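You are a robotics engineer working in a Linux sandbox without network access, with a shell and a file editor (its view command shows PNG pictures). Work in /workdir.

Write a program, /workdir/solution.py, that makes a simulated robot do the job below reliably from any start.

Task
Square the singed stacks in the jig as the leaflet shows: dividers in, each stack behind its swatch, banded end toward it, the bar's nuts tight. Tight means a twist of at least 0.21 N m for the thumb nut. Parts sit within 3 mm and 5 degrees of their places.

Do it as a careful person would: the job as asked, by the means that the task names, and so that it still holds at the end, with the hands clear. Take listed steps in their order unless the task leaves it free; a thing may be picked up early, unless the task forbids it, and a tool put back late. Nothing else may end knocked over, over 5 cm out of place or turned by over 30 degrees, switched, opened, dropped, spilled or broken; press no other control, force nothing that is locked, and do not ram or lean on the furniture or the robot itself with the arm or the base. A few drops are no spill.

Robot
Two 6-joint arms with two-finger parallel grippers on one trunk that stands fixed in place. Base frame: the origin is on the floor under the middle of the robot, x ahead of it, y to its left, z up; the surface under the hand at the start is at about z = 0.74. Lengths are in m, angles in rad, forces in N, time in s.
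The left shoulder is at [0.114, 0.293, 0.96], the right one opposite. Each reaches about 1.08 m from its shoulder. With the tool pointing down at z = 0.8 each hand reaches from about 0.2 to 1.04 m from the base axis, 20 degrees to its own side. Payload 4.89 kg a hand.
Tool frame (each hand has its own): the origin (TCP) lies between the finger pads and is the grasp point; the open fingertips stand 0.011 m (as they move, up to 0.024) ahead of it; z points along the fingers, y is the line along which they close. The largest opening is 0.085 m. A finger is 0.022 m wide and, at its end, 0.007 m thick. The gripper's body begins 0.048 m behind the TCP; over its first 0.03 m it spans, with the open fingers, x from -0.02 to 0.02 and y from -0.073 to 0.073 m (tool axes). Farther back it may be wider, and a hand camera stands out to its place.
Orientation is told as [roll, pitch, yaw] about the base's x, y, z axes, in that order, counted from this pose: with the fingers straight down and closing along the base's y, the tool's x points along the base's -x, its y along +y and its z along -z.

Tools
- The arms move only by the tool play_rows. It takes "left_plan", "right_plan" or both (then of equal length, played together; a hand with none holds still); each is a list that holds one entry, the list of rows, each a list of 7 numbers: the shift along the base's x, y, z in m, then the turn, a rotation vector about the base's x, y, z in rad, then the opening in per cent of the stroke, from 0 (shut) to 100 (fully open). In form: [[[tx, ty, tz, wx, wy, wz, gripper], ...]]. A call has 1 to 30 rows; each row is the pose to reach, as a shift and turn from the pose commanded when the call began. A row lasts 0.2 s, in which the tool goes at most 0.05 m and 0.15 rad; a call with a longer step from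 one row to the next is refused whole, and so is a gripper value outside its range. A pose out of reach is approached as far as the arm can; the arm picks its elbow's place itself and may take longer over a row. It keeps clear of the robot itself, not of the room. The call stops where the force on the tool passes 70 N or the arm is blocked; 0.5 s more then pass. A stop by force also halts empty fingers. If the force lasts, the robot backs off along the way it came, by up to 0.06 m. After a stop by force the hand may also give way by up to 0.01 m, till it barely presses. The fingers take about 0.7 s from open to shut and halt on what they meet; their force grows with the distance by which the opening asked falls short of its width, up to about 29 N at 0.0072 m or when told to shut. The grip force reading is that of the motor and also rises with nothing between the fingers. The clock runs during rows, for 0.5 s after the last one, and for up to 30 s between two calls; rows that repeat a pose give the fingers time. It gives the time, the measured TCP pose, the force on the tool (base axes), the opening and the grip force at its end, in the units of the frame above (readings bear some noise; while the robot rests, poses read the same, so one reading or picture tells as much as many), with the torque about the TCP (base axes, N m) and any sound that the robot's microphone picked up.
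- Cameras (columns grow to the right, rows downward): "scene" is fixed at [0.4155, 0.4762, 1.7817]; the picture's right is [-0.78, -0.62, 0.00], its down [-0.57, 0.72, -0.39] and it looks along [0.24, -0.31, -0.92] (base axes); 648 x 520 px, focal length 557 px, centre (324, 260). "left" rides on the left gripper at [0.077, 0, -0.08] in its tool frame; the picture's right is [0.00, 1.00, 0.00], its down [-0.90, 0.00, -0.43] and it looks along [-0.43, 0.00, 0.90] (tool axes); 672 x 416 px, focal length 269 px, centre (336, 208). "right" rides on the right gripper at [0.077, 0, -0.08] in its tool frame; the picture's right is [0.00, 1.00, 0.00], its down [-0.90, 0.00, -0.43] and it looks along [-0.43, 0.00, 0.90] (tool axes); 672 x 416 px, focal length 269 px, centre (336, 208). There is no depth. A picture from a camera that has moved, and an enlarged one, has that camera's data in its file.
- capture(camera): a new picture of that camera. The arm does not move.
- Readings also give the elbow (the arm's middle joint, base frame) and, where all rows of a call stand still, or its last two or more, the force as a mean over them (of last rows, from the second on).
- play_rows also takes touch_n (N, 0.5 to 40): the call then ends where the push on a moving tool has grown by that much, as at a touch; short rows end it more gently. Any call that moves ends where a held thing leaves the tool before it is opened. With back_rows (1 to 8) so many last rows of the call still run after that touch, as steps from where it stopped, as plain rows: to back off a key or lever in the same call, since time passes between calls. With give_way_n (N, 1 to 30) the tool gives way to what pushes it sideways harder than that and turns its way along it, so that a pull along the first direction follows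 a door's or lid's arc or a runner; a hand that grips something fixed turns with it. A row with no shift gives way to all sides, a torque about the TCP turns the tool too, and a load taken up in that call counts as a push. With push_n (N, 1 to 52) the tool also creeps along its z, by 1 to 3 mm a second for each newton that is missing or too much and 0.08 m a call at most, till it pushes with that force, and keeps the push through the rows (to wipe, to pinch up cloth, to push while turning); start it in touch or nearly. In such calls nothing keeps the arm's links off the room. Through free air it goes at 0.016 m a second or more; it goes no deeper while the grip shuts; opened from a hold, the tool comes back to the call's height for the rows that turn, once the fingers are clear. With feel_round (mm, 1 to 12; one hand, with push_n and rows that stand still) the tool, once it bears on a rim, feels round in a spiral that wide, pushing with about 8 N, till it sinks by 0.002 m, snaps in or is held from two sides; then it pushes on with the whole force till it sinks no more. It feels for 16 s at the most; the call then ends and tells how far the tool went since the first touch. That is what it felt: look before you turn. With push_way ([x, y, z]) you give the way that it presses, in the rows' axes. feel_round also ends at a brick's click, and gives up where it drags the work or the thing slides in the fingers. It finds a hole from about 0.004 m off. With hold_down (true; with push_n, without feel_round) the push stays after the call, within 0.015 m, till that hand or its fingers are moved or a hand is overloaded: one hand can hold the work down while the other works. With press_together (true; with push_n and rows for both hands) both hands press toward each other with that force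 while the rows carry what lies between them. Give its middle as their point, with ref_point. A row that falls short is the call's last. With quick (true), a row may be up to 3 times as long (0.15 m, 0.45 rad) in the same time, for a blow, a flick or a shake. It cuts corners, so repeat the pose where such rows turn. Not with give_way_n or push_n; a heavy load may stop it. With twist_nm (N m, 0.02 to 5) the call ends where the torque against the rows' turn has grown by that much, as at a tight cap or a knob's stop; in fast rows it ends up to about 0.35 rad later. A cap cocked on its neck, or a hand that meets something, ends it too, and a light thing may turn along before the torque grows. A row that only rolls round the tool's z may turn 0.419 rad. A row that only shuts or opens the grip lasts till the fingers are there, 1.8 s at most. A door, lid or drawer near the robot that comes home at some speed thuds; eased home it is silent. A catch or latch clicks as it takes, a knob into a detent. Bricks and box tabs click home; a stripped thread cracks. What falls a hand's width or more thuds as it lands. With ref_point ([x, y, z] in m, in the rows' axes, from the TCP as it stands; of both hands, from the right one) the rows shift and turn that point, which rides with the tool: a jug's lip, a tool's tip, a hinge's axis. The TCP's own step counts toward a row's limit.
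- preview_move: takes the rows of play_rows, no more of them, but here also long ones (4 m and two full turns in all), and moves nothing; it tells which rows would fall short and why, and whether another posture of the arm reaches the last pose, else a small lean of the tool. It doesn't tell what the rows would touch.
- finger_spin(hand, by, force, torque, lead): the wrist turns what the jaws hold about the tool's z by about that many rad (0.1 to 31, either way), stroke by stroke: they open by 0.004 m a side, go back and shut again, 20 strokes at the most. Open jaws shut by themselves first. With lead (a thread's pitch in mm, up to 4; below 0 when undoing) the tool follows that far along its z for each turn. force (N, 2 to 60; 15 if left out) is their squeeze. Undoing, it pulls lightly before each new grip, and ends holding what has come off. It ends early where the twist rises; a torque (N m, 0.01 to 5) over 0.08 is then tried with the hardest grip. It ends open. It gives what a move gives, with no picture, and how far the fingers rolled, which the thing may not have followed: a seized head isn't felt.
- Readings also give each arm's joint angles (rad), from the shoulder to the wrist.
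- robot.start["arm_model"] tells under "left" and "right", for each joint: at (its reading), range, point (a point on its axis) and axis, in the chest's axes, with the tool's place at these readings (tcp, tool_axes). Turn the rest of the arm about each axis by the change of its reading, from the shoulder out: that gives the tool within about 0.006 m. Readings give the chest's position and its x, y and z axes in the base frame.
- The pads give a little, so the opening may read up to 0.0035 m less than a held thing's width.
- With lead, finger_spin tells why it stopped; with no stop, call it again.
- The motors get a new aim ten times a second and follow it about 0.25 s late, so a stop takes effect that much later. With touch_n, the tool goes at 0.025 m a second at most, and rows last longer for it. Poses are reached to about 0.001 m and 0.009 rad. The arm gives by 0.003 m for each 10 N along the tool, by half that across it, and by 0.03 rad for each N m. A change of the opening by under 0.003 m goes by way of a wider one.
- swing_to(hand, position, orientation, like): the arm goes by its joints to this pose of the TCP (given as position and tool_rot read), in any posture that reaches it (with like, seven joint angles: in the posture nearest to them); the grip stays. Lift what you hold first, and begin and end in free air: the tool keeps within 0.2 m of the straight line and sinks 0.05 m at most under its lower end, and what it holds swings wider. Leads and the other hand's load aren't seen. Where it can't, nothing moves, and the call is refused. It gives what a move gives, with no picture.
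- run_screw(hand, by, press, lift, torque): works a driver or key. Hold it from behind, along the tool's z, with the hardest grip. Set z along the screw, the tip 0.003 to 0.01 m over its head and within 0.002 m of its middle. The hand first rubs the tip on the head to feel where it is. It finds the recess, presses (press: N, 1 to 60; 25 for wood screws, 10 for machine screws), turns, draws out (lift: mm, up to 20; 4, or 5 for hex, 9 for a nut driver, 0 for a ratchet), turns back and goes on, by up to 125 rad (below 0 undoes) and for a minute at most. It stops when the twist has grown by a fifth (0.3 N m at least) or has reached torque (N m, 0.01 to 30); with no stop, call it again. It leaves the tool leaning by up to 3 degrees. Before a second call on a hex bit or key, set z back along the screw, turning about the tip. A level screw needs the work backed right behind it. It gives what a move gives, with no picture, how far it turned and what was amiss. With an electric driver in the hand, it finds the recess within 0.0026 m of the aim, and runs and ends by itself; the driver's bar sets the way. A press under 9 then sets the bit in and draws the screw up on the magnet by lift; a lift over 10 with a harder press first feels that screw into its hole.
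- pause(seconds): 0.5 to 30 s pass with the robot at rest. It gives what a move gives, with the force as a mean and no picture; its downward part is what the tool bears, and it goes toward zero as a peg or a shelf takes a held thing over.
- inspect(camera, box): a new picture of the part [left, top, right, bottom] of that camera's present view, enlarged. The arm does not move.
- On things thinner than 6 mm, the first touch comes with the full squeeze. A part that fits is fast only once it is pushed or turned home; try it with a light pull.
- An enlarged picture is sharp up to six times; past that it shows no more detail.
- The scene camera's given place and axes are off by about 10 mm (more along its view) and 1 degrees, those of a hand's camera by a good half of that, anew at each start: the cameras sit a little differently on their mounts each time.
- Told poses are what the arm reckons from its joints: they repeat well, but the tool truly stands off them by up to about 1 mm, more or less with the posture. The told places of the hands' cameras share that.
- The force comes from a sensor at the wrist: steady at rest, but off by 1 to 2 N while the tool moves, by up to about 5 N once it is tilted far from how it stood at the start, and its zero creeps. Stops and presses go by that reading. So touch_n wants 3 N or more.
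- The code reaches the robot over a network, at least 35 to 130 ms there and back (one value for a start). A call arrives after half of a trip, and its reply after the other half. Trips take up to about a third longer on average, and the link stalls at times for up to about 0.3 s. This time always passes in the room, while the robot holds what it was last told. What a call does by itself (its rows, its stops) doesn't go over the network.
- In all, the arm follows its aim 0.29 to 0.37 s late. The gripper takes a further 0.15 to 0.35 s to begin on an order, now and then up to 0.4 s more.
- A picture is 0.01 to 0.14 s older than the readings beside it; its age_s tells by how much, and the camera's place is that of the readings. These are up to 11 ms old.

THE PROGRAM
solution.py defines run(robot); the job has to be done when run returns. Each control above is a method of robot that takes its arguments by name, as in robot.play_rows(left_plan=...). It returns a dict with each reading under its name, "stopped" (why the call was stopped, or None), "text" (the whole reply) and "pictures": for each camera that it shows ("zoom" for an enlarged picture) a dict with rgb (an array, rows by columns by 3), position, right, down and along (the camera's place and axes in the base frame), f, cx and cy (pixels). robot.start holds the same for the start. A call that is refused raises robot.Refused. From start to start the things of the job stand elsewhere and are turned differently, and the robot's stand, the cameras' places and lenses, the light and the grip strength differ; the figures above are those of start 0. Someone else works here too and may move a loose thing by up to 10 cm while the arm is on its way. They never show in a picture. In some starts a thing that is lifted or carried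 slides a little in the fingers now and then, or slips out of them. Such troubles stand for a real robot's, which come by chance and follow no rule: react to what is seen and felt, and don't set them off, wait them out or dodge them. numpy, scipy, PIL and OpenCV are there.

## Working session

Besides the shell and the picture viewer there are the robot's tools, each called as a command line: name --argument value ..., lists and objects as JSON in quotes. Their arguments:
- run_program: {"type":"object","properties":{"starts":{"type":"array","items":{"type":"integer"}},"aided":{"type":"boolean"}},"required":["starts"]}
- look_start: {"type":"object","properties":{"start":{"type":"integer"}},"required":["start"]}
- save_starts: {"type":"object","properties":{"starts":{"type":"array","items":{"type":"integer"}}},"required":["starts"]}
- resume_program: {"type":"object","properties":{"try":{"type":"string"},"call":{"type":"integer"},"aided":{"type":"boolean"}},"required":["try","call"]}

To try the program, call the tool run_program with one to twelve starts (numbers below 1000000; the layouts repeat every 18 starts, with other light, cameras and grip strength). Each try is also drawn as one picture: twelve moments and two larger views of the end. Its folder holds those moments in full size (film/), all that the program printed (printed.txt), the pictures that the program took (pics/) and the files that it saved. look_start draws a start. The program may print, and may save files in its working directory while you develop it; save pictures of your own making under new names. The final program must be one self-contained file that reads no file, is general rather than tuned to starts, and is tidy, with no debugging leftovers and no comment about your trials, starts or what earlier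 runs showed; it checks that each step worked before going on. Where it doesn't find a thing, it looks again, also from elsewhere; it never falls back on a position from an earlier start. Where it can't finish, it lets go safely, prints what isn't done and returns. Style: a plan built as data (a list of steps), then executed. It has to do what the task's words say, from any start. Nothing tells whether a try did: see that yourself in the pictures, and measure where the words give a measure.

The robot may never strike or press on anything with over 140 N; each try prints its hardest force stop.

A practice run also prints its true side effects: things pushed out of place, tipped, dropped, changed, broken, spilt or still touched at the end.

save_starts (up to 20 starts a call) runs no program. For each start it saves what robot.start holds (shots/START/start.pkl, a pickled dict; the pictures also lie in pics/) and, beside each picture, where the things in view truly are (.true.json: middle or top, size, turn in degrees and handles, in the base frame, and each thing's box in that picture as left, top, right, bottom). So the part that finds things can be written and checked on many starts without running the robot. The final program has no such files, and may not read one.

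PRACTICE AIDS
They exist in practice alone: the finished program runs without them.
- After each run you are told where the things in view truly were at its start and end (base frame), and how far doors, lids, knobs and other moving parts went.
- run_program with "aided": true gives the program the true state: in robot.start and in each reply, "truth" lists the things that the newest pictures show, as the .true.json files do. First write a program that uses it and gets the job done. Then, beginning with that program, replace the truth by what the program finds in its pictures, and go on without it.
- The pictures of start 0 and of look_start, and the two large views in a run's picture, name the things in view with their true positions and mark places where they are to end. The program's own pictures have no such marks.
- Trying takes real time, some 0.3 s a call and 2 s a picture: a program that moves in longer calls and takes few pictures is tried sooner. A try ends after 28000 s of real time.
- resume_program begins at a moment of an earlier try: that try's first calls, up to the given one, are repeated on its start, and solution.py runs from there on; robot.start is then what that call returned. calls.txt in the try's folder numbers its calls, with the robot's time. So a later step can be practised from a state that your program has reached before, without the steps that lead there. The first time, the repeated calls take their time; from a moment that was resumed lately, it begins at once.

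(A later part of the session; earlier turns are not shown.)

```bash
cd /workdir; sed -n 520,600p src/50_job.py; cat src/30_arm.py src/40_plan.py src/45_route.py
```

```text
    def push_home(self, divider, seat, jut):
        """Pushes a divider that juts out toward its seat's +y back in, with the side of the shut fingers."""
        flush = seat @ shift(0, DIVIDER.high[1] + 11 * MM, MOUTHS[DIVIDER] + 6 * MM + finger_reach(0))
        stroke, outward = jut + 8 * MM, seat[:3, 1]
        terrain = Terrain(self.obstacles(divider))
        starts = [shift(*outward * stroke) @ flush @ turn(z=side * np.pi / 2) @ POINTING_DOWN for side in (1, -1)]
        for start in starts:
            if self.arm.reaches(start) and terrain.margin(carry(start, hand_points(0))):
                self.arm.grip(0)
                self.travel(over := shift(z=0.03) @ start)
                blocked = self.arm.feel(-UP, [(0.03, 5 * MM)], touch=6) or self.arm.feel(-outward, [(stroke, 2 * MM)], touch=8)
                self.arm.move(over, stride=0.2)
                self.let_go()
                if not blocked:
                    return
        raise Setback(f"a {divider} cannot be pushed flush")

    def put_back(self):
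        """Stands the load where it was taken; if that fails by sight, then from high above and by feel."""
        with contextlib.suppress(Setback, self.robot.Refused):
            self.lift()
            return self.set_down(self.origin)
        if self.held and self.arm.width > 5 * MM:
            tool = self.origin @ self.move.grasp.hold
            if np.linalg.norm((tool - self.arm.pose)[:2, 3]) > 0.03:
                height = self.table + STUD_TIP * MM + np.linalg.norm(self.load_points(), axis=1).max() + 0.02
                for stop in (self.arm.pose, tool):
                    self.arm.move(self.arm.within_reach(raised(stop, height)), stride=0.4)
            self.arm.feel(-UP, [(self.arm.pose[2, 3] - self.table, 5 * MM)], touch=4)

    def stand_clear(self):
        """Puts any load back and lifts the open hand away."""
        self.arm.grip(self.arm.opening)
        if self.held and self.arm.width > 5 * MM:
            self.put_back()
        self.let_go()
        self.arm.move(self.arm.within_reach(raised(self.arm.pose, LOOK_Z)))

    def recover(self):
        self.stand_clear()
        if self.outline:
            self.take_stock()


PLAN = [
    ("look over the table", Job.survey),
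    ("dividers into their slots", Job.fit_parts, DIVIDER, "red"),
    ("blue stack behind its swatch", Job.fit_parts, STACK, "blue"),
    ("black stack behind its swatch", Job.fit_parts, STACK, "black"),
    ("brown stack behind its swatch", Job.fit_parts, STACK, "brown"),
    ("grey stack behind its swatch", Job.fit_parts, STACK, "grey"),
    ("dividers flush", Job.square_up),
    ("clamp bar onto the studs", Job.fit_parts, BAR, "steel"),
    ("thumb nuts tight", Job.fit_parts, NUT, "brass"),
    ("hands clear", Job.stand_clear),
]
ATTEMPTS = 16


def run(robot):
    """Works through the plan. After a setback it takes stock and starts over; steps that still hold pass at once."""
    job, left = Job(robot), PLAN
    for attempt in range(ATTEMPTS):
        try:
            if attempt:
                job.recover()
            left = PLAN
            while left:
                _, step, *arguments = left[0]
                step(job, *arguments)
                left = left[1:]
            print("All steps are done.")
            return
        except (Setback, GiveUp, robot.Refused) as trouble:
            print(f"{left[0][0]}: {trouble}")
            if isinstance(trouble, GiveUp):
                break
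    with contextlib.suppress(Setback, robot.Refused):
        job.stand_clear()
    print("Not done: " + "; ".join(name for name, *_ in left[:-1]))
# --------------------------------------------------------------------- arm

def in_rows(start, end):
    """The step from one pose to another, cut into as many equal rows as its length asks."""
    way, swing = end[:3, 3] - start[:3, 3], rotvec(end @ inverse(start))
    count = int(max(np.linalg.norm(way) / 0.049, np.linalg.norm(swing) / 0.147)) + 1
    return [shift(*part * way) @ about(start[:3, 3], turn(*part * swing)) @ start for part in np.arange(1, count + 1) / count]


class Arm:
    """One arm: its reach, its moves and its latest readings."""

    STROKE = 0.0852

    def __init__(self, robot, side):
        self.robot, self.side = robot, side
        self.reply = robot.start
        self.opening = self.width
        model = robot.start["arm_model"][side]
        points = np.array(model["point"]) + robot.start["chest position"]
        axes, tcp = np.array(model["axis"]), np.add(model["tcp"], robot.start["chest position"])
        wrist = points[6] + axes[6] * ((points[5] - points[6]) @ axes[6])
        self.base = points[0]
        self.upper, self.fore = (np.linalg.norm(np.cross(points[j] - points[i], axes[1])) for i, j in ((1, 3), (3, 4)))
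        self.wrist_length = abs((wrist - points[4]) @ axes[5])
        self.hand_length = np.linalg.norm(wrist - tcp)
        self.sideways = (wrist - self.base) @ axes[1]
        self.roll_limit = model["range"][6][1]

    def reading(self, name):
        return self.reply[f"{self.side}_{name}"]

    @property
    def pose(self):
        rotation = Rotation.from_euler("xyz", self.reading("tool_rot")).as_matrix()
        return pose(self.reading("position"), rotation) @ POINTING_DOWN

    @property
    def width(self):
        return self.reading("grip_width")

    def posture(self, tool):
        """For a tool pose: reach to spare, the last joint's angle, and points along wrist and forearm."""
        x_axis, _, z_axis, tcp = tool[:3].T
        wrist = tcp - self.hand_length * z_axis
        out = wrist - self.base
        bearing = np.arctan2(out[1], out[0]) - np.arcsin(np.clip(self.sideways / np.hypot(*out[:2]), -1, 1))
        across = np.array([-np.sin(bearing), np.cos(bearing), 0])
        link = unit(np.cross(z_axis, across))
        bend = wrist - self.wrist_length * link
        hinge = bend - across * self.sideways
        spare = self.upper + self.fore - np.linalg.norm(hinge - self.base)
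        roll = np.arctan2(np.cross(link, x_axis) @ z_axis, -link @ x_axis)
        links = [wrist + 0.06 * z_axis, wrist, (wrist + bend) / 2, bend, (bend + hinge) / 2, hinge,
                 *(hinge + part * (self.base - hinge) for part in (0.1, 0.2, 0.3))]
        return spare, roll, np.array(links)

    def reaches(self, tool, spare=0.003):
        has, roll, _ = self.posture(tool)
        return has > spare and abs(roll) < self.roll_limit - 0.1

    def within_reach(self, tool):
        """The pose, drawn toward the shoulder as far as the arm's reach asks."""
        inward = unit((self.base - tool[:3, 3]) * (1, 1, 0))
        return shift(*inward * 1.2 * max(0, 0.002 - self.posture(tool)[0])) @ tool

    def route(self, start, goal, stride=1.0):
        """Tool poses along a straight line, yawing the way round that the last joint allows."""
        def split(tool):
            yaw = np.arctan2(-tool[0, 1], tool[1, 1])
            return yaw, turn(z=-yaw) @ pose(rotation=tool[:3, :3])

        (yaw, tilt), (goal_yaw, goal_tilt) = split(start), split(goal)
        sweep = wrap(goal_yaw - yaw)
        sweep += 2 * np.pi * round((self.posture(goal)[1] - self.posture(start)[1] - sweep) / (2 * np.pi))
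        lean, way = rotvec(goal_tilt @ tilt.T), goal[:3, 3] - start[:3, 3]
        rows = max(np.linalg.norm(way) / 0.045, (abs(sweep) + np.linalg.norm(lean)) / 0.14) / stride
        pace = np.ones(int(rows) + 2)
        pace[0] = pace[-1] = 0.5
        return [pose(start[:3, 3] + part * way) @ turn(z=yaw + part * sweep) @ turn(*(part * lean)) @ tilt
                for part in np.cumsum(pace) / pace.sum()]

    def call(self, control, **arguments):
        self.reply = getattr(self.robot, control)(**arguments)
        return self.reply["stopped"] or next((name for name in self.reply if "out of reach" in name), None)

    def play(self, rows, **options):
        """Plays rows of shift and turn at the present opening; tells why they were stopped, if they were."""
        percent = float(np.clip(100 * self.opening / self.STROKE, 0, 100))
        plan = [[*map(float, row), percent] for row in rows]
        return self.call("play_rows", **{f"{self.side}_plan": [plan]}, **options)

    def follow(self, route, start=None):
        """Plays a route of tool poses. start is the present pose, where a picture told it more finely."""
        here = self.pose if start is None else start
        route = [tool for pair in chain([here, *route]) for tool in in_rows(*pair)]
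        for first in range(0, len(route), 29):
            leg = route[first:first + 29]
            rows = [[*(tool[:3, 3] - here[:3, 3]), *rotvec(tool @ inverse(here))] for tool in leg]
            stopped = self.play(rows + rows[-1:])
            if stopped:
                raise Setback(f"the arm was stopped on its way: {stopped}")
            here = leg[-1]

    def move(self, goal, start=None, stride=1.0):
        self.follow(self.route(self.pose if start is None else start, goal, stride), start)

    def feel(self, way, legs, touch):
        """Goes one way by legs of (length, step) until the push grows by touch. Tells whether it did."""
        steps = np.concatenate([np.full(count, length / count) for length, step in legs if length > 0
                                for count in [int(np.ceil(length / step))]])
        for first in range(0, len(steps), 30):
            if self.play([[*way * length, 0, 0, 0] for length in np.cumsum(steps[first:first + 30])], touch_n=touch):
                return True
        return False

    def grip(self, opening):
        self.opening = min(opening, self.STROKE)
        self.play([[0] * 6] * 4)


# -------------------------------------------------------- grasps and moves

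@dataclass
class Grasp:
    """The tool's pose in a thing's frame, the thing's width there, and what speaks against the grasp.

    lever runs from where the pads touch to the centre of mass, in breadths of that contact.
    blindness counts only where the grasp is to seat the thing.
    """
    hold: np.ndarray
    width: float
    lever: np.ndarray
    cost: float
    blindness: float = np.inf

    def hand(self, play):
        return hand_points(round(self.width / MM), round(min(self.width + play, Arm.STROKE) / MM))


PAD = block(span(10 * MM, 2 * MM), [0], -np.arange(1, 38, 2) * MM)
SIDEWAYS = pose(rotation=[[0, 0, -1], [-1, 0, 0], [0, 1, 0]])
HEFT = {DIVIDER: 0.35, STACK: 0.6, BAR: 0.6, NUT: 0.0}
BLINDNESS = {DIVIDER: 1.5, STACK: 1.5, BAR: 0.0}
# Where the fingers can span a thing's height: slopes in degrees and places along it in mm.
CROSSINGS = {DIVIDER: ([0], span(90, 10)), STACK: ([13, 17, 21], np.arange(-56, -20, 4)), BAR: ([0], span(60, 20))}


def grasp_at(shape, tips, width, touching):
    """The grasp with the fingertips at this pose and these points of the pads on the thing."""
    mass = shape.middle + ((0, -7.5 * MM, 3 * MM) if shape is STACK else 0)
    contact = touching.mean(0)
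    breadth = 2 * np.linalg.norm(touching - contact, axis=1).mean()
    return Grasp(tips @ shift(z=-finger_reach(width)), width, (mass - contact) / breadth, 3.5 * (1 - len(touching) / len(PAD)))


def blindness(shape, hold):
    """How poorly the hand's camera would see where a held thing ends."""
    points, tangents = shape.outline
    ends = points[(np.abs(tangents[:, 0]) > 0.9) & (np.abs(np.abs(points[:, 1]) - 0.105) < 0.025)]
    eye = np.array([77, 0, -80]) * MM
    sights = carry(inverse(hold), ends) - eye
    angles = np.arctan2(sights[:, 0], sights[:, 2]) / DEG
    slant = unit(ends[angles.argmax()] - carry(hold, eye))[1]
    return BLINDNESS[shape] * ((1 if angles.max() > 8 else min(1, 1.5 * slant ** 2)) + 0.2 * (angles.min() < -60))


def thickness_grasps(shape):
    """Grasps across the thickness: from above and, where the underside differs, from below."""
    sides = [pose(), about(shape.middle, turn(x=np.pi))][:2 - shape.reversible]
    leans = [lean * DEG for lean in span(70, 5) if abs(lean) >= 40 or lean % 10 == 0]
    for side, y in itertools.product(sides, span(shape.high[1] - 14 * MM, 6 * MM)):
        column = block([0], [y], np.arange(0, 0.12, 0.5 * MM))
        top = column[shape.solids.distance(carry(side, column)) < 1e-6][:, 2].max()
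        for lean, half_turn in itertools.product(leans, (0, 1)):
            depths = [12 * (1 - np.cos(lean)) - 11 * np.sin(abs(lean))] if shape is BAR else [0, 5, 10, 15, 20, 25]
            for depth in depths:
                tips = (side @ shift(0, y, top - depth * MM) @ turn(x=lean) @ turn(z=(half_turn + 0.5) * np.pi)
                        @ POINTING_DOWN @ shift(z=12 * MM))
                touching = carry(tips, PAD)[shape.solids.distance(carry(tips, PAD)) < 0]
                if len(touching) >= 40:
                    grasp = grasp_at(shape, tips, 2 * shape.high[0], touching)
                    grasp.blindness = blindness(shape, grasp.hold)
                    yield grasp


def height_grasps(shape):
    """Grasps across the height, for a thing that lies on its side."""
    half, leans = shape.high[0], np.array([0, 15, 30, 35, 40, 45, 50, 55, -15, -30, -35, -40, -45, -50, -55]) * DEG
    for slope, place, lean, side in itertools.product(*CROSSINGS[shape], leans, (1, -1)):
        outline = carry(turn(x=-slope * DEG), shape.edges[0])
        for depth, half_turn in itertools.product(np.arange(2 * half - 3.5 * MM, 9 * MM, -3 * MM), (0, 1)):
            tips = (shift(side * (half - depth + 11 * MM * np.sin(abs(lean))), place * MM)
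                    @ turn(z=lean + (side < 0) * np.pi) @ SIDEWAYS @ turn(z=half_turn * np.pi))
            touching = carry(tips, PAD)[np.abs(carry(tips, PAD)[:, 0]) < half]
            between = outline[np.abs(outline[:, 1] - touching[:, 1].mean()) < np.ptp(touching[:, 1]) / 2 + 2.5 * MM, 2]
            width, centred = np.ptp(between), turn(x=slope * DEG) @ shift(z=(between.min() + between.max()) / 2)
            if width < Arm.STROKE - 3.5 * MM:
                grasp = grasp_at(shape, centred @ tips, width, carry(centred, touching))
                grasp.cost += max(width - 76 * MM, 0) / (3 * MM)
                yield grasp


def nut_grasps():
    """Grasps across the rim, of which only those from above can screw it on, and grasps across the faces."""
    axis = block([0], [0], np.linspace(HUB * MM, NUT.high[2], 12))
    leans = [180] + [side * lean for side in (-1, 1) for lean in (*range(15, 180, 15), 35, 55, 125, 145)]
    for yaw in np.arange(0, 360, 15) * DEG:
        centred = shift(*axis.mean(0)) @ turn(z=yaw)
        for lean, aside, deep in [(0, 0, 7), *itertools.product(leans, (-5, 0, 5), (0, 3, 6))]:
            tips = centred @ turn(y=lean * DEG) @ POINTING_DOWN @ shift(aside * MM, 0, deep * MM)
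            x, _, z = carry(inverse(tips), axis).T
            held = np.mean((np.abs(x) < 11 * MM) & (z < 0))
            if held > 0.4:
                yield Grasp(tips @ shift(z=-finger_reach(29 * MM)), 29 * MM, np.zeros(3), 3 * (1 - held), np.inf if lean else 0)
        for side, deep in itertools.product((0, np.pi), (-2 * MM, 3 * MM, 8 * MM)):
            tips = shift(*NUT.middle) @ turn(z=yaw) @ SIDEWAYS @ turn(z=side) @ shift(z=deep)
            yield Grasp(tips @ shift(z=-finger_reach(NUT.high[2])), NUT.high[2], np.zeros(3), 1.5 - 100 * deep)


@functools.lru_cache
def grasps(shape):
    return list(nut_grasps() if shape is NUT else itertools.chain(thickness_grasps(shape), height_grasps(shape)))


class Ground:
    """Where the table or a board is bare, going by colour, within an outline that is known to lie on the table."""

    STEP = 5 * MM

    def __init__(self, views, things, outline, table):
        self.origin = outline.min_bound - 2 * self.STEP
        self.grid = np.dstack(np.meshgrid(*(np.arange(low, high + 2 * self.STEP, self.STEP)
                                            for low, high in zip(self.origin, outline.max_bound)), indexing="ij"))
        self.inside = depth_inside(outline, self.grid)
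        self.room, self.level = np.zeros((2, *self.inside.shape))
        depths = [cv2.erode(view.depths(things), np.ones((7, 7))) for view in views]
        for colour, level in (("grey", table), ("green", table + BOARD)):
            points, votes = np.dstack([self.grid, np.full(self.inside.shape, level)]), 0
            for view, in_front in zip(views, depths):
                rows, columns, shown = view.spot(carry(inverse(view.pose), points), in_front)
                votes = votes + shown * (view.likeness(colour)[rows, columns] - 0.6)
            bare = (votes > 0) & (self.inside > 0)
            self.room[bare] = cv2.distanceTransform(np.uint8(bare), cv2.DIST_L2, 3)[bare] * self.STEP
            self.level[bare] = level

    def places(self, shape, stance):
        """Poses in which a shape in this stance has bare ground under it, and how unsafe each is."""
        points = carry(stance, shape.skin)
        centring = shift(*-carry(stance, shape.middle)[:2], -points[:, 2].min())
        foot = carry(centring, points[points[:, 2] < points[:, 2].min() + GUIDES])
        spots = np.dstack([self.grid, self.level])[::4, ::4][self.room[::4, ::4] > 15 * MM]
        places = (twists(np.c_[spots, 0 * spots])[:, None] @ nudges(about_z=np.arange(0, 360, 30) * DEG)).reshape(-1, 4, 4)
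        cells = np.rint((carry_each(places, foot[::3])[..., :2] - self.origin) / self.STEP).astype(int)
        under = tuple(np.clip(cells, 0, np.array(self.room.shape) - 1).transpose(2, 0, 1))
        room, inside = self.room[under].min(1), self.inside[under].min(1)
        costs = np.maximum(1 - room / (25 * MM), 0) + 2 * np.maximum(1 - inside / 0.1, 0)
        return (places @ centring @ stance)[room > 9 * MM], costs[room > 9 * MM]


@dataclass
class Move:
    """Taking a thing by a grasp to a goal: its seat (final), or a place to stand for a while."""
    thing: Thing
    grasp: Grasp
    goal: np.ndarray
    cost: float
    final: bool


MARGIN_COST = {6: 0, 4: 0.2, 2: 0.7, 1: 2.0, 0: np.inf}
PLAY_TO_TAKE, PLAY_TO_LEAVE, STAND_OFF = 9 * MM, 5 * MM, 0.09
# How a thing may be set down on its way to its seat, from the last stop to the first: upright, on end or tipping, flat.
STANCES = {
    DIVIDER: [[pose()], [turn(x=90 * DEG), turn(x=-90 * DEG)], [turn(y=90 * DEG), turn(y=-90 * DEG)]],
    STACK: [[pose()], [turn(x=86.1 * DEG)], [turn(y=90 * DEG), turn(y=-90 * DEG)]],
    BAR: [[pose()], [turn(y=45 * DEG), turn(y=-45 * DEG)]],
    NUT: [[pose()], turn(x=90 * DEG) @ nudges(about_z=np.arange(0, 360, 30) * DEG), [turn(x=np.pi)]],
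}


class Planner:
    """Finds the moves of one thing among obstacles."""

    def __init__(self, arm, thing, obstacles, table, ground):
        self.arm, self.thing, self.shape, self.table, self.ground = arm, thing, thing.shape, table, ground
        self.terrain, self.grasps = Terrain(obstacles), grasps(thing.shape)
        self.approaches = np.array([grasp.hold[:3, 2] for grasp in self.grasps])
        self.torques = np.cross([grasp.hold[:3, 1] for grasp in self.grasps], [grasp.lever for grasp in self.grasps])

    def stance_costs(self, place):
        """For each grasp, how awkward the hand's lean and the load's pull on the pads are with the thing at this pose."""
        leans = np.arccos(np.clip(-self.approaches @ place[2, :3], -1, 1)) / DEG
        pulls = HEFT[self.shape] * np.abs(self.torques @ place[2, :3]) ** 1.5
        return np.where(leans < 72, (leans / 40) ** 2 + pulls, np.inf) / 2

    def suits(self, place, grasp):
        """Whether the hand keeps clear of the thing itself and of what it rests on."""
        thing, tool, hand = Thing(self.shape, "", place), place @ grasp.hold, grasp.hand(PLAY_TO_TAKE)
        floor = min(thing.corners[:, 2].min(), self.table + GUIDES)
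        return (carry(tool, hand)[:, 2].min() > floor + 1.2 * MM
                and self.shape.solids.distance(carry(grasp.hold, HAND_BODY)).min() > 5 * MM
                and (upright(place) or Terrain([thing]).shortfall(carry(tool @ shift(z=-STAND_OFF), hand), 6) < 0))

    def room_cost(self, place, grasp, play):
        """How tight it is for the arm to work the fingers with the thing at this pose, and to come and go."""
        tool = place @ grasp.hold
        path = [tool] if upright(place) else [tool @ shift(z=-back) for back in np.linspace(0, STAND_OFF, 5)]
        if carry(tool, HAND_BODY)[:, 2].min() < self.table + GUIDES + 3 * MM:
            return np.inf
        if not all(self.arm.reaches(stop) for stop in (tool, path[-1], shift(z=0.13) @ tool)):
            return np.inf
        spare, _, links = self.arm.posture(tool)
        balls = (links[:, None] + JOINT_BALL).reshape(-1, 3)
        if self.terrain.shortfall(balls, 6) > 0 or balls[:, 2].min() < self.table + GUIDES:
            return np.inf
        hand = carry_each(np.array(path), grasp.hand(play)).reshape(-1, 3)
        return MARGIN_COST[self.terrain.margin(hand)] + max(0, 1 - spare / 0.015)

    def moves(self, start, goals, goal_costs, final):
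        """Moves from a start to goals of one stance, the handiest first."""
        if not len(goals):
            return []
        costs = np.array([grasp.cost + (grasp.blindness if final else 0) for grasp in self.grasps])
        costs += self.stance_costs(start) + self.stance_costs(goals[0])
        found, bound = [], np.inf
        for cost, grasp in ((costs[index], self.grasps[index]) for index in np.argsort(costs)):
            if cost >= bound:
                break
            cost += min(self.room_cost(start, grasp, PLAY_TO_TAKE), 1 + self.room_cost(start, grasp, PLAY_TO_LEAVE)) \
                if self.suits(start, grasp) else np.inf
            if cost < bound and self.suits(goals[0], grasp):
                for goal, goal_cost in zip(goals, goal_costs):
                    total = cost + goal_cost + self.room_cost(goal, grasp, PLAY_TO_LEAVE)
                    total += 0.05 * np.linalg.norm(rotvec(inverse(start) @ goal))
                    found.append(Move(self.thing, grasp, goal, total, final))
                    bound = min(bound, total if final else total - goal_cost - 0.7)
        return sorted([move for move in found if move.cost < np.inf], key=lambda move: move.cost)

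    def parkings(self, start, stances):
        """Moves from a start to bare ground, in any of the stances."""
        found = []
        for stance in stances if self.ground else []:
            places, costs = self.ground.places(self.shape, stance)
            if len(places):
                points = carry_each(places, self.shape.skin[::7])
                costs += sum(0.7 * (self.terrain.shortfall(points, margin) > 0) for margin in (25, 50))
                costs += np.where(self.terrain.shortfall(points, 12) > 0, np.inf, 0)
                costs += 2 * np.linalg.norm(places[:, :2, 3] - start[:2, 3], axis=1)
                costs += 10 * np.maximum(np.linalg.norm(places[:, :2, 3] - self.arm.base[:2], axis=1) - 0.75, 0)
                best = np.argsort(costs)[:min(240, np.isfinite(costs).sum())]
                found += self.moves(start, places[best], costs[best], final=False)
        return sorted(found, key=lambda move: move.cost)

    def first_move(self, start, seats, stops=3):
        """The first move on a way from a start to one of the seats, with at most so many stops; None if there is none."""
        direct = self.moves(start, seats, np.zeros(len(seats)), final=True)
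        if direct:
            return direct[0]
        for later_stops, stances in enumerate(STANCES[self.shape][:stops]):
            for move in self.parkings(start, stances)[:12:2]:
                tipping = self.shape is BAR and later_stops
                if tipping or self.first_move(move.goal, seats, later_stops):
                    return move
        return None

    def move_aside(self):
        """A move to bare ground, as near to upright as can be; None if there is none."""
        return next((move for stances in STANCES[self.shape] for move in self.parkings(self.thing.pose, stances)), None)


def arch(heights):
    """The lowest heights over these that first only rise and then only fall."""
    return np.minimum(np.maximum.accumulate(heights, -1), np.maximum.accumulate(heights[..., ::-1], -1)[..., ::-1])


def underside(points, step):
    """Of the points over each square of this size, the lowest."""
    points = points[np.argsort(points[:, 2])]
    return points[np.unique(np.floor(points[:, :2] / step), axis=0, return_index=True)[1]]


class Detour:
    """Bends a straight carry so that the load stays low, beside the studs, well over the table and well within reach."""

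    WAVES = np.array([1, 2, 3, 4])

    def __init__(self, arm, start, goal, load, terrain, outline, table):
        self.arm, self.terrain, self.outline, self.table = arm, terrain, outline, table
        self.line = np.array([start] + arm.route(start, goal, 0.012))
        self.stops = np.linspace(0, len(self.line) - 1, 32).astype(int)
        self.rolls = np.array([arm.posture(tool)[1] for tool in self.line[self.stops]])
        sole = underside(carry(start, load), 16 * MM)
        sole[:, 2] = sole[:, 2].min()
        self.rim = carry(inverse(start), sole[ConvexHull(sole[:, :2], qhull_options="QJ").vertices])
        self.body = carry(inverse(start), np.vstack([sole, underside(carry(start, HAND_BODY), 35 * MM)]))

    def bent(self, bends, stops):
        """For each set of bends (waves by x, y and yaw): the tool's poses at these stops, and their yaws off the line."""
        offsets = np.sin(np.pi * np.outer(stops / stops[-1], self.WAVES)) @ bends
        tools, yaws = np.tile(self.line[stops], (len(bends), 1, 1, 1)), offsets[..., 2]
        turns = Rotation.from_rotvec(np.outer(yaws, UP)).as_matrix().reshape(*yaws.shape, 3, 3)
        tools[..., :3, :3] = turns @ tools[..., :3, :3]
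        tools[..., :2, 3] += offsets[..., :2]
        tools[:, 1:-1, 2, 3] = self.line[[0, -1], 2, 3].min()
        return tools, yaws

    def risks(self, bends):
        """For each set of bends, the way's length, weighted by the harm that a fall would do."""
        tools, yaws = self.bent(bends, self.stops)
        rises = self.terrain.shortfall(carry_each(tools.reshape(-1, 4, 4), self.body), 18).reshape(yaws.shape)
        tools[..., 2, 3] = arch(tools[..., 2, 3] + np.maximum(rises, 0))
        rims = carry_each(tools.reshape(-1, 4, 4), self.rim).reshape(*yaws.shape, -1, 3)
        falls, inside = rims[..., 2].min(2) - self.table, depth_inside(self.outline, rims).min(2)
        out = np.linalg.norm(tools[..., :2, 3] - self.arm.base[:2], axis=2)
        beyond = np.logaddexp(0, (0.6 * falls - inside) / 0.012) + np.logaddexp(0, (out + 0.4 * falls - 0.9) / 0.02)
        harms = 1 + (falls / 0.06) ** 2 + 15 * (falls > 0.155) + 4 * beyond
        turns = np.linalg.norm(np.diff(tools[..., :3, :3], axis=1), axis=(2, 3))
        lengths = np.hypot(np.linalg.norm(np.diff(tools[..., :3, 3], axis=1), axis=2), 0.1 * turns)
        awkward = out > max(*out[0, [0, -1]], 0.86) + 5 * MM
        awkward |= np.abs(self.rolls + yaws) > max(*np.abs(self.rolls), 2.5) + 0.01
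        return (lengths * (harms[:, 1:] + harms[:, :-1])).sum(1) * (1 + awkward.sum(1))

    def best_bends(self):
        random, kept = np.random.default_rng(0), np.zeros((1, len(self.WAVES), 3))
        for spread, tries, keep in ((1, 1500, 30), (0.4, 30, 15), (0.25, 40, 8), (0.15, 50, 4), (0.1, 80, 2), (0.05, 100, 1)):
            steps = random.normal(size=(tries, *kept.shape)) * spread * np.outer(1 / self.WAVES, [0.08, 0.08, 0.9])
            steps[0] = 0
            bends = (kept + steps).reshape(-1, *kept.shape[1:])
            risks = in_batches(self.risks, bends)
            winners = np.arange(tries) if len(kept) == 1 else risks.reshape(tries, -1).argmin(0) * len(kept) + np.arange(len(kept))
            kept = bends[winners[np.argsort(risks[winners])[:keep]]]
        return kept

    def route(self):
        """Tool poses about a centimetre apart along the best way found, or along the line if the arm cannot follow that."""
        best = self.best_bends()
        for bends in (best, 0 * best):
            tools = self.bent(bends, np.arange(len(self.line)))[0][0]
            steps = [np.hypot(np.linalg.norm(b[:2, 3] - a[:2, 3]) / 0.009, np.linalg.norm(rotvec(b @ inverse(a))) / 0.055)
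                     for a, b in chain(tools)]
            route = [*tools[np.unique(np.floor(np.cumsum([0, *steps])), return_index=True)[1]], tools[-1]]
            if all(self.arm.reaches(tool, -0.01) for tool in route):
                break
        return route
```

```bash
cd /workdir; cat src/20_vision.py
```

```text
# ------------------------------------------------------------------ vision

def without(things, *left_out):
    return [thing for thing in things if thing not in left_out]


def camera_pose(picture):
    axes = np.array([picture["right"], picture["down"], picture["along"]]).T
    return pose(picture["position"], Rotation.from_matrix(axes).as_matrix())


@dataclass
class Camera:
    """The hand camera's told place on the tool, how far it truly is from there, and its idea of grey."""
    mount: np.ndarray
    error: np.ndarray = field(default_factory=pose)
    grey: np.ndarray = field(default_factory=lambda: np.full(3, 120.0))


class View:
    """One picture, with its edges sorted by direction."""

    DIRECTIONS = 12

    def __init__(self, picture, camera, opening):
        self.camera, self.told, self.earlier = camera, camera_pose(picture), None
        self.focal, self.centre = picture["f"], np.array([picture["cx"], picture["cy"]]) - 0.5
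        self.rgb = np.asarray(picture["rgb"], np.uint8)
        self.size = np.array(self.rgb.shape[1::-1])
        self.hand = Solids(finger_pieces(opening + 3 * MM) + [PALM])
        tones = np.log(self.rgb + np.float32(25))
        self.tones = cv2.GaussianBlur(tones, (0, 0), 0.7)
        self.gaps, self.grain = self.edge_gaps(cv2.GaussianBlur(tones, (0, 0), 1.0))
        self.cache = {}

    @classmethod
    def edge_gaps(cls, tones):
        """For each direction, every pixel's distance, in quarter pixels, to the nearest edge that runs that way."""
        dx, dy = (cv2.Sobel(tones, cv2.CV_32F, *order) / 8 for order in ((1, 0), (0, 1)))
        channel = (dx ** 2 + dy ** 2).argmax(2)[..., None]
        dx, dy = (np.take_along_axis(slope, channel, 2)[..., 0] for slope in (dx, dy))
        grain = float(np.percentile(np.hypot(dx, dy), 30))
        level = max(0.012, 2.6 * grain) * 4000
        edges = cv2.Canny(np.int16(dx * 4000), np.int16(dy * 4000), level, 1.6 * level, L2gradient=True) > 0
        runs = np.arctan2(dx, -dy)
        gaps = [cv2.distanceTransform(np.uint8(~(edges & (np.cos(2 * (runs - way)) > np.cos(40 * DEG)))), cv2.DIST_L2, 3)
                for way in np.arange(cls.DIRECTIONS) * np.pi / cls.DIRECTIONS]
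        return np.uint8(np.minimum(gaps, 63) * 4 + 0.5), grain

    @property
    def pose(self):
        return self.told @ self.camera.error

    @property
    def eye(self):
        return self.pose[:3, 3]

    @property
    def tool(self):
        return self.told @ inverse(self.camera.mount)

    def pixels(self, seen):
        """Picture places of points given in the camera's frame."""
        return seen[..., :2] / np.maximum(seen[..., 2:], 0.005) * self.focal + self.centre

    def project(self, points):
        return self.pixels(carry(inverse(self.pose), points))

    def remembered(self, name, make):
        state = self.camera.error.tobytes(), self.camera.grey.tobytes()
        if self.cache.get(name, [None])[0] != state:
            self.cache[name] = state, make()
        return self.cache[name][1]

    def free_pixels(self):
        """The picture without its border and without the fingers."""
        free = np.zeros(self.rgb.shape[:2], np.uint8)
        free[4:-4, 4:-4] = 1
        for cloud in self.hand.clouds:
            cv2.fillConvexPoly(free, cv2.convexHull(np.int32(self.project(carry(self.tool, cloud)))), 0)
        return free > 0

    def lookup(self, pixels):
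        """Rows and columns for picture places, and whether the picture shows them."""
        columns, rows = np.moveaxis(np.clip(pixels + 0.5, 0, self.size - 1).astype(np.intp), -1, 0)
        return rows, columns, self.remembered("free", self.free_pixels)[rows, columns]

    def likeness(self, colour):
        return self.remembered(colour, lambda: likeness(cv2.blur(np.float32(self.rgb), (3, 3)), self.camera.grey, colour))

    def novelty(self):
        """How much each pixel differs from the earlier picture from this place, from 0 to 1."""
        if self.earlier is None:
            return np.float32(0.7)
        change = cv2.GaussianBlur(self.tones - np.log(self.earlier + np.float32(25)), (0, 0), 1.5)
        change = np.abs(change - np.median(change)).max(2)
        return np.clip(cv2.dilate(change, np.ones((5, 5))) / 0.15, 0, 1)

    def depths(self, things):
        """For each pixel, how far along the view the nearest of the things is."""
        depths = np.full(self.rgb.shape[:2], 9, np.float32)
        for thing in things:
            relative = inverse(self.pose) @ thing.pose
            for cloud, planes in zip(thing.shape.solids.clouds, thing.shape.solids.planes @ inverse(relative)):
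                outline = cv2.convexHull(np.int32(self.pixels(carry(relative, cloud)) + 0.5))
                rows, columns = np.nonzero(cv2.fillConvexPoly(np.zeros(depths.shape, np.uint8), outline, 1))
                rays = np.c_[(np.c_[columns, rows] - self.centre) / self.focal, np.ones(len(rows))]
                front = planes[planes[:, 3] > 0]
                entries = (front[:, 3] / np.maximum(-rays @ front[:, :3].T, 1e-6)).max(1, initial=0)
                depths[rows, columns] = np.minimum(depths[rows, columns], entries)
        return depths

    def spot(self, seen, depths=None):
        """Rows and columns for points in the camera's frame, and whether they show in front of the depths."""
        rows, columns, shown = self.lookup(self.pixels(seen))
        return rows, columns, shown if depths is None else shown & (seen[..., 2] < depths[rows, columns] + 8 * MM)

    def edge_misses(self, seen, tangents, depths=None):
        """How far edge points (camera frame) lie from like edges in the picture: in px, in m, and if shown."""
        rows, columns, shown = self.spot(seen, depths)
        runs = tangents[..., :2] * seen[..., 2:] - seen[..., :2] * tangents[..., 2:]
        way = np.rint(np.arctan2(runs[..., 1], runs[..., 0]) * self.DIRECTIONS / np.pi).astype(np.intp)
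        gaps = self.gaps[way % self.DIRECTIONS, rows, columns] * np.float32(0.25)
        return gaps, gaps * seen[..., 2] / self.focal, shown

    def hidden(self, points, things, own=None):
        """Which points the fingers or the things hide. own is the thing whose points they are."""
        hidden = np.zeros(len(points), bool)
        screens = [(thing.shape.solids, thing.pose, -0.5 * MM if thing is own else MM) for thing in things]
        for solids, place, grown in screens + [(self.hand, self.tool, MM)]:
            local = inverse(place)
            hidden[~hidden] = solids.hide(carry(local, points[~hidden]), carry(local, self.eye), grown)
        return hidden

    def visible_edges(self, thing, others):
        """The thing's edge points that nothing hides, and their directions, in its own frame."""
        points, tangents = thing.shape.edges_at(thing.pose)
        pixels = self.project(carry(thing.pose, points))
        keep = np.flatnonzero(((pixels > 3) & (pixels < self.size - 4)).all(1))
        keep = keep[~self.hidden(carry(thing.pose, points[keep]), [thing, *without(others, thing)], thing)]
        return points[keep], tangents[keep]

    def contrasts(self, place, points, tangents, steps):
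        """For edge points: their pixels, their normals, and the picture's contrast at steps (px) along those."""
        pixels = self.project(carry(place, points))
        runs = unit(self.project(carry(place, points + 1e-4 * tangents)) - pixels)
        normals = np.c_[-runs[:, 1], runs[:, 0]]
        grid = (pixels[:, None, None] + steps[:, None, None] * normals[:, None, None]
                + np.arange(-2, 3)[:, None] * runs[:, None, None]).reshape(len(points), -1, 2).astype(np.float32)
        profiles = cv2.remap(self.tones, grid[..., 0], grid[..., 1], cv2.INTER_CUBIC, borderMode=cv2.BORDER_REPLICATE)
        profiles = np.exp(profiles.reshape(len(points), len(steps), 5, 3).mean(2))
        return pixels, normals, np.linalg.norm((profiles[:, 2:] - profiles[:, :-2]) / profiles.mean(1, keepdims=True), axis=2)

    def match_edges(self, place, points, tangents, radius):
        """Finds the picture's edge within radius of each point: the points, their pixels, the normals there."""
        radii = np.clip(radius * self.focal / carry(inverse(self.pose) @ place, points)[:, 2], 1.5, 14)
        steps = span(np.ceil(radii.max()) + 1.5, 0.5)
        pixels, normals, slopes = self.contrasts(place, points, tangents, steps)
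        before, peak, after = slopes[:, :-2], slopes[:, 1:-1], slopes[:, 2:]
        floor = max(0.014, 2 * self.grain)
        merit = ((peak >= before) & (peak > after) & (peak > floor)) * np.sqrt(np.minimum(peak, 0.2))
        merit = merit * np.exp(-(steps[2:-2] / radii[:, None]) ** 2) * (np.abs(steps[2:-2]) <= radii[:, None])
        best = np.arange(len(points)), merit.argmax(1)
        offsets = steps[2:-2][best[1]] + 0.25 * (before - after)[best] / np.minimum((before - 2 * peak + after)[best], -1e-9)
        found = merit[best] > 0
        return points[found], (pixels + offsets[:, None] * normals)[found], normals[found]


def likeness(rgb, grey, colour):
    """How well pixels pass for a named colour, from 0 to 1, going by their tint against grey."""
    red, green, blue = np.moveaxis(np.log((rgb + 6) / (grey + 6)), -1, 0)
    features = red - green, green - blue, (red + green + blue) / 3
    outside = [np.maximum(low - value, value - high) / soft
               for value, (low, high), soft in zip(features, COLOURS[colour], (0.08, 0.08, 0.2))]
    return np.clip(1 - np.max(outside, 0), 0, 1).astype(np.float32)


# Ranges of log(red / green), log(green / blue) and log brightness.
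COLOURS = {
    "red": ((0.55, 2.0), (-0.2, 0.4), (-2.0, 0.5)),
    "blue": ((-1.0, -0.15), (-1.3, -0.3), (-2.0, 0.5)),
    "brown": ((0.3, 0.6), (0.15, 0.6), (-1.8, -0.2)),
    "black": ((-0.15, 0.12), (-0.2, 0.12), (-3.0, -0.75)),
    "grey": ((-0.08, 0.1), (-0.15, 0.08), (-0.5, 0.8)),
    "steel": ((-0.08, 0.1), (-0.15, 0.1), (-0.6, 1.2)),
    "brass": ((-0.05, 0.5), (0.55, 2.5), (-1.5, 1.2)),
    "wooden": ((0.15, 0.4), (0.22, 0.7), (-0.7, 0.7)),
    "green": ((-0.7, -0.15), (0.0, 0.4), (-1.0, 0.5)),
}


def grey_of(views):
    """What grey looks like to a camera: the middle of the pixels with little tint."""
    pixels = np.concatenate([view.rgb[view.free_pixels()][::17] for view in views]).astype(float)
    tint = np.zeros(2)
    for limit in (0.3, 0.15, 0.08):
        tints = np.diff(np.log(pixels + 6), axis=1)
        plain = (np.abs(tints - tint).max(1) < limit) & (pixels.sum(1) > 100)
        tint = np.median(tints[plain], 0)
    return np.median(pixels[plain], 0)


def edge_rows(view, place, points, pixels, normals):
    """Misses in px, and how they change as the thing (own frame) or the camera (own frame) moves."""
    relative = inverse(view.pose) @ place
    seen = carry(relative, points)
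    misses = ((pixels - view.pixels(seen)) * normals).sum(1)
    pull = np.c_[normals, -(normals * seen[:, :2]).sum(1) / seen[:, 2]] * view.focal / seen[:, 2:]
    own = pull @ relative[:3, :3]
    return misses, np.c_[own, np.cross(points, own)], -np.c_[pull, np.cross(seen, pull)]


def solve(misses, slopes, scale, prior_misses, prior_slopes):
    """One robust least-squares step, held by a prior."""
    weights = EDGE_WEIGHT / (1 + (misses / scale) ** 2)
    return np.linalg.solve(slopes.T @ (slopes * weights[:, None]) + prior_slopes.T @ prior_slopes,
                           slopes.T @ (misses * weights) + prior_slopes.T @ prior_misses)


EDGE_WEIGHT = 0.5
SURE = 0.56


def freedom(x, y, z, about_x, about_y, about_z):
    """How far a thing may be from where it is expected, in its own frame: mm, then degrees."""
    return np.array([x * MM, y * MM, z * MM, about_x * DEG, about_y * DEG, about_z * DEG])


STANDING = freedom(20, 20, 1.0, 0.3, 0.3, 10)
FREE = freedom(20, 20, 10, 6, 6, 10)


def fit(thing, views, others, leeway=STANDING, expected=None, radii=(3, 1.6, 0.9), axes=pose()):
    """Moves the thing's pose onto the edges in the views. Returns the share of its edges that they show.

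    The leeway counts from the expected pose, in axes that ride with the thing.
    """
    expected = thing.pose if expected is None else expected
    back = inverse(axes)
    to_axes = np.block([[back[:3, :3], np.cross(back[:3, 3], back[:3, :3].T).T], [np.zeros((3, 3)), back[:3, :3]]])
    for radius in radii:
        visible = [(view, *view.visible_edges(thing, others)) for view in views]
        visible = [entry for entry in visible if len(entry[1]) >= 6]
        if not visible:
            return 0.0
        for _ in range(2):
            matches = [(view, view.match_edges(thing.pose, *edges, radius * MM)) for view, *edges in visible]
            for _ in range(3):
                misses, slopes, _ = map(np.concatenate, zip(*(edge_rows(view, thing.pose, *match) for view, match in matches)))
                strayed = untwist(inverse(expected @ axes) @ thing.pose @ axes)
                step = solve(misses, slopes, 0.2 + 0.4 * radius, -strayed / leeway, to_axes / leeway[:, None])
                thing.pose = thing.pose @ twist(step)
    return support(thing, views, others)


def edge_weights(shape, points, tangents):
    """Weights by which the few points on a thing's ends count about as much as the many on its sides."""
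    sides = (np.abs(tangents[:, 1]) > 0.5) & (np.abs(points[:, 1]) < 0.85 * shape.high[1])
    return np.where(sides, 1, np.clip(sides.sum() / max((~sides).sum(), 1), 1, 4)).astype(np.float32)


def support(thing, views, others):
    """The share of the thing's visible edges that the pictures show."""
    hits = total = 0
    for view in views:
        points, tangents = view.visible_edges(thing, others)
        relative = inverse(view.pose) @ thing.pose
        in_pixels, in_metres, _ = view.edge_misses(carry(relative, points), tangents @ relative[:3, :3].T)
        weights = edge_weights(thing.shape, points, tangents)
        hits, total = hits + weights @ ((in_pixels < 1.2) | (in_metres < 0.7 * MM)), total + weights.sum()
    return float(hits / max(total, 15))


def crispness(thing, views, others):
    """How strong the pictures' contrast is right on the thing's visible edges, from 0 to 1."""
    strength = total = 0
    for view in views:
        points, tangents = view.visible_edges(thing, others)
        if len(points):
            slopes = view.contrasts(thing.pose, points, tangents, span(0.5, 0.5))[2][:, 0]
            weights = edge_weights(thing.shape, points, tangents)
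            strength, total = strength + weights @ np.sqrt(np.minimum(slopes / 0.25, 1)), total + weights.sum()
    return float(strength / max(total, 15))


def best_fit(thing, views, others, starts, leeway, axes=pose()):
    """Fits the thing from each of several starts and keeps the crispest result. Returns its support."""
    expected, results = thing.pose, []
    for start in [expected, *starts]:
        thing.pose = start
        share = fit(thing, views, others, leeway, expected, (4, 2, 1, 0.6), axes)
        strayed = np.linalg.norm(thing.corners - carry(expected, thing.shape.solids.corners), axis=1).mean()
        results.append((crispness(thing, views, others) - 0.03 * min(strayed / (3 * MM), 1), share, thing.pose))
    _, share, thing.pose = max(results, key=lambda result: result[0])
    return share


def tint(thing, views, others):
    """How well what shows of the thing's top, or of its whole body, has its colour, from 0 to 1."""
    def share(points, screens):
        marks = []
        for view in views:
            rows, columns, shown = view.lookup(view.project(points))
            shown[shown] = ~view.hidden(points[shown], screens, thing)
            marks.append(view.likeness(thing.colour)[rows[shown], columns[shown]])
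        marks = np.concatenate(marks)
        return float(marks.sum() / max(len(marks), 0.3 * len(points)))

    others = without(others, thing)
    return max(share(carry(thing.pose, thing.shape.spots), [thing, *others]),
               share(carry(thing.pose, thing.shape.core[::3]), others))


def certainty(thing, views, others):
    return support(thing, views, others) * tint(thing, views, others)


def in_batches(function, places):
    return np.concatenate([function(places[first:first + 400]) for first in range(0, len(places), 400)])


def rate(thing, places, view, edges, slack):
    """How well each of many poses of a thing agrees with a view's edges and colours, from 0 to 1."""
    def rate_batch(relative):
        _, misses, shown = view.edge_misses(carry_each(relative, points), tangents @ relative[:, :3, :3].transpose(0, 2, 1))
        rows, columns, spotted = view.spot(carry_each(relative, spots))
        on_edges = (np.clip(1 - misses / slack, 0, 1) * shown) @ weights / np.maximum(shown @ weights, 0.7 * weights.sum())
        in_colour = (view.likeness(thing.colour)[rows, columns] * spotted).sum(1) / np.maximum(spotted.sum(1), 1)
        return on_edges * (0.2 + 0.8 * in_colour)

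    points, tangents, spots = (np.float32(values) for values in (*edges, thing.shape.spots))
    weights = edge_weights(thing.shape, points, tangents)
    return in_batches(rate_batch, np.float32(inverse(view.pose) @ places))


def nudges(x=0, y=0, z=0, about_x=0, about_y=0, about_z=0):
    """All poses on a grid of shifts along and turns about the axes."""
    return twists(block(*(np.atleast_1d(values) for values in (x, y, z, about_x, about_y, about_z))))


def snap(thing, views, others, places, slack):
    """Gives the thing the one among nearby poses that its visible edges agree with best."""
    scores = np.zeros(len(places))
    for view in views:
        points, tangents = view.visible_edges(thing, others)
        stride = 1 + len(points) // 120
        if len(points) >= 6:
            scores += len(points) * rate(thing, places, view, (points[::stride], tangents[::stride]), slack)
    if scores.any():
        thing.pose = places[scores.argmax()]


def level_tries(thing, step, count, heights=0):
    """Poses round a thing's own: shifted on the level, and turned by as much at its ends."""
    angle = 0 if thing.shape is NUT else span(count * step, step) / thing.shape.high[:2].max()
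    tries = nudges(span(count * step, step), span(count * step, step), heights, about_z=angle)
    return shift(*thing.pose[:3, 3]) @ tries @ pose(rotation=thing.pose[:3, :3])


def search(shape, colour, views, cells, stances, count):
    """Rough poses of a shape over cells (x, y), in the given stances at any heading; the best come first."""
    def scores_of(tries, stride):
        edges = [values[::stride] for values in shape.outline]
        return np.sort([rate(Thing(shape, colour, None), tries, view, edges, 9 * MM) for view in views], 0)[-2:].mean(0)

    places = []
    for stance in stances:
        crown, votes = np.c_[cells, np.full(len(cells), carry(stance, shape.spots)[:, 2].mean())], []
        for view in views:
            rows, columns, shown = view.lookup(view.project(crown))
            votes.append(cv2.dilate(view.likeness(colour), np.ones((7, 7)))[rows, columns] * shown)
        spots = np.tile(np.eye(4), (len(cells), 1, 1))
        spots[:, :2, 3] = cells
        spots = spots[np.sort(votes, 0)[-2:].min(0) > 0.5]
        for angle in np.arange(0, shape.period, 6) * DEG:
            tries = spots @ turn(z=angle) @ stance
            if len(tries) > 200:
                tries = tries[np.argsort(-scores_of(tries, len(shape.outline[0]) // 9))[:200]]
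            places.append(tries)
    places, found = np.concatenate(places), []
    scores = scores_of(places, 1) if len(places) else np.zeros(1)
    while len(found) < count and scores.max() > 0.15:
        found.append(places[scores.argmax()])
        near = np.linalg.norm(places[:, :3, 3] - found[-1][:3, 3], axis=1) < 20 * MM
        aligned = (places[:, :3, :3] * found[-1][:3, :3]).sum((1, 2)) > 2.85
        scores[near & (aligned | (shape is NUT))] = 0
    return found


def overlaps(thing, others):
    core = carry(thing.pose, thing.shape.core)
    return any((other.shape.solids.distance(carry(inverse(other.pose), core)) < 0).mean() > 0.1
               for other in without(others, thing))


def fit_freely(thing, views, others):
    """Fits a thing at any tilt, and levels it if it then nearly stands. Returns how certain it is there."""
    if thing.shape.reversible and thing.pose[2, 2] < 0:
        thing.pose = thing.pose @ about(thing.shape.middle, turn(x=np.pi))
    fit(thing, views, others, FREE, axes=shift(*thing.shape.middle))
    tilt = np.cross(thing.pose[:3, 2], UP) * np.sign(thing.pose[2, 2])
    if abs(thing.pose[2, 2]) > np.cos((12 if thing.shape is NUT else 1.7) * DEG):
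        thing.pose = about(thing.middle, turn(*tilt)) @ thing.pose
        fit(thing, views, others, STANDING, radii=(0.9,))
    return certainty(thing, views, others)


def fit_resting(thing, views, others, table):
    """Fits a thing at any tilt, and a nut either way up, doubting the way in which it would be sunk into the ground."""
    if thing.shape is not NUT:
        return fit_freely(thing, views, others)
    results = []
    for side in (pose(), about((0, 0, (HUB * MM + NUT.high[2]) / 2), turn(x=np.pi))):
        nut = replace(thing, pose=thing.pose @ side)
        sureness, foot = fit_freely(nut, views, without(others, thing)), nut.corners[:, 2].min() - table
        results.append((sureness - 0.15 * (abs(foot) > 2.5 * MM and foot < BOARD - 2.5 * MM), nut.pose))
    sureness, thing.pose = max(results, key=lambda result: result[0])
    return sureness


def settle(thing, views, others, reach):
    """Fits a thing that stands within reach of where it is believed. Returns how certain it is there."""
    snap(thing, views, others, level_tries(thing, reach / 3, 3), reach / 1.5)
    snap(thing, views, others, level_tries(thing, reach / 8, 2, span(4 * MM, 4 * MM)), 3 * MM)
    return fit_freely(thing, views, others)


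def detect(shape, colour, views, cells, others, stances):
    """Things of this shape and colour as (certainty, thing), the likeliest first."""
    found = []
    for place in search(shape, colour, views, cells, stances, 8):
        for half_turn in range(1 + (shape.period == 360)):
            thing = Thing(shape, colour, shift(*place[:3, 3]) @ turn(z=half_turn * np.pi) @ pose(rotation=place[:3, :3]))
            if not overlaps(thing, others):
                found.append((settle(thing, views, others, 15 * MM), thing))
    return sorted(found, key=lambda entry: -entry[0])


def find_leaflet(views, jig, others):
    """Finds the card that faces the jig by its rim, which is brighter than what lies beyond; None if there is none."""
    def brightness(places, step):
        rim, gains, pairs = np.float32(np.vstack([points + step * inward, points - step * inward])), 0, 0
        for view, depths, tones in layers:
            rows, columns, shown = view.spot(carry_each(np.float32(inverse(view.pose) @ places), rim), depths)
            inner, outer = np.split(tones[rows, columns], 2, 1)
            shown = np.logical_and(*np.split(shown, 2, 1))
            gains, pairs = gains + (np.clip((inner - outer) / 0.12, -1, 1) * shown).sum(1), pairs + shown.sum(1)
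        return gains / (pairs + 2 * len(points))

    points, tangents = LEAFLET.outline
    inward = np.cross(unit(np.cross(tangents[0], tangents[len(points) // 2])), tangents)
    layers = [(view, view.depths(others), view.tones.mean(2)) for view in views]
    places = (shift(*jig.pose[:3, 3]) @ nudges(about_z=np.arange(0, 360, 4) * DEG)[:, None]
              @ nudges(x=span(0.25, 0.02), y=np.arange(0.18, 0.5, 0.02))).reshape(-1, 4, 4)
    for step in (16 * MM, 8 * MM, 4 * MM):
        best = places[np.argsort(-in_batches(lambda batch: brightness(batch, step), places))[:20]]
        places = (best[:, None] @ nudges(*[span(step / 2, step / 4)] * 2, about_z=span(2 * step, step))).reshape(-1, 4, 4)
    leaflet = Thing(LEAFLET, "white", best[0])
    return leaflet if fit(leaflet, views, others) > SURE else None


def sight(thing, view, reach):
    """A copy of the thing, put where it seems to be to a camera that may be off by reach, and its support."""
    copy, away = Thing(thing.shape, thing.colour, thing.pose), unit(thing.middle - view.eye)
    for step in (reach / 4, reach / 12):
        tries = level_tries(copy, step, 4)
        snap(copy, [view], [], np.concatenate([shift(*away * depth) @ tries for depth in span(4 * step, 2 * step)]),
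             max(2 * step, 3 * MM))
    return copy, fit(copy, [view], [], freedom(20, 20, 20, 1.5, 1.5, 10))


def calibrate(jig, views):
    """Finds the camera's error from views of the jig from many sides. Returns each view's support."""
    camera = views[0].camera
    leeway = np.r_[freedom(50, 50, 5, 0.3, 0.3, 30), freedom(10, 10, 20, 1.5, 1.5, 1.5)]
    for reach in (25 * MM, 10 * MM, 5 * MM):
        sightings = [(view, *sight(jig, view, reach)) for view in views]
        matches = [(view, view.match_edges(copy.pose, *view.visible_edges(copy, []), 0.9 * MM))
                   for view, copy, share in sightings if share > 0.5]
        if len(matches) < 3:
            break
        level = shift(*jig.pose[:2, 3], TABLE_Z) @ turn(z=heading(jig.pose))
        for scale in (20, 8, 3, 1.5, 1, 1, 1):
            rows = [edge_rows(view, jig.pose, *match) for view, match in matches]
            misses, of_jig, of_camera = map(np.concatenate, zip(*rows))
            step = solve(misses, np.c_[of_jig, of_camera], scale,
                         -np.r_[untwist(inverse(level) @ jig.pose), untwist(camera.error)] / leeway, np.diag(1 / leeway))
            jig.pose, camera.error = jig.pose @ twist(step[:6]), camera.error @ twist(step[6:])
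    return np.array([support(jig, [view], []) for view in views])
```

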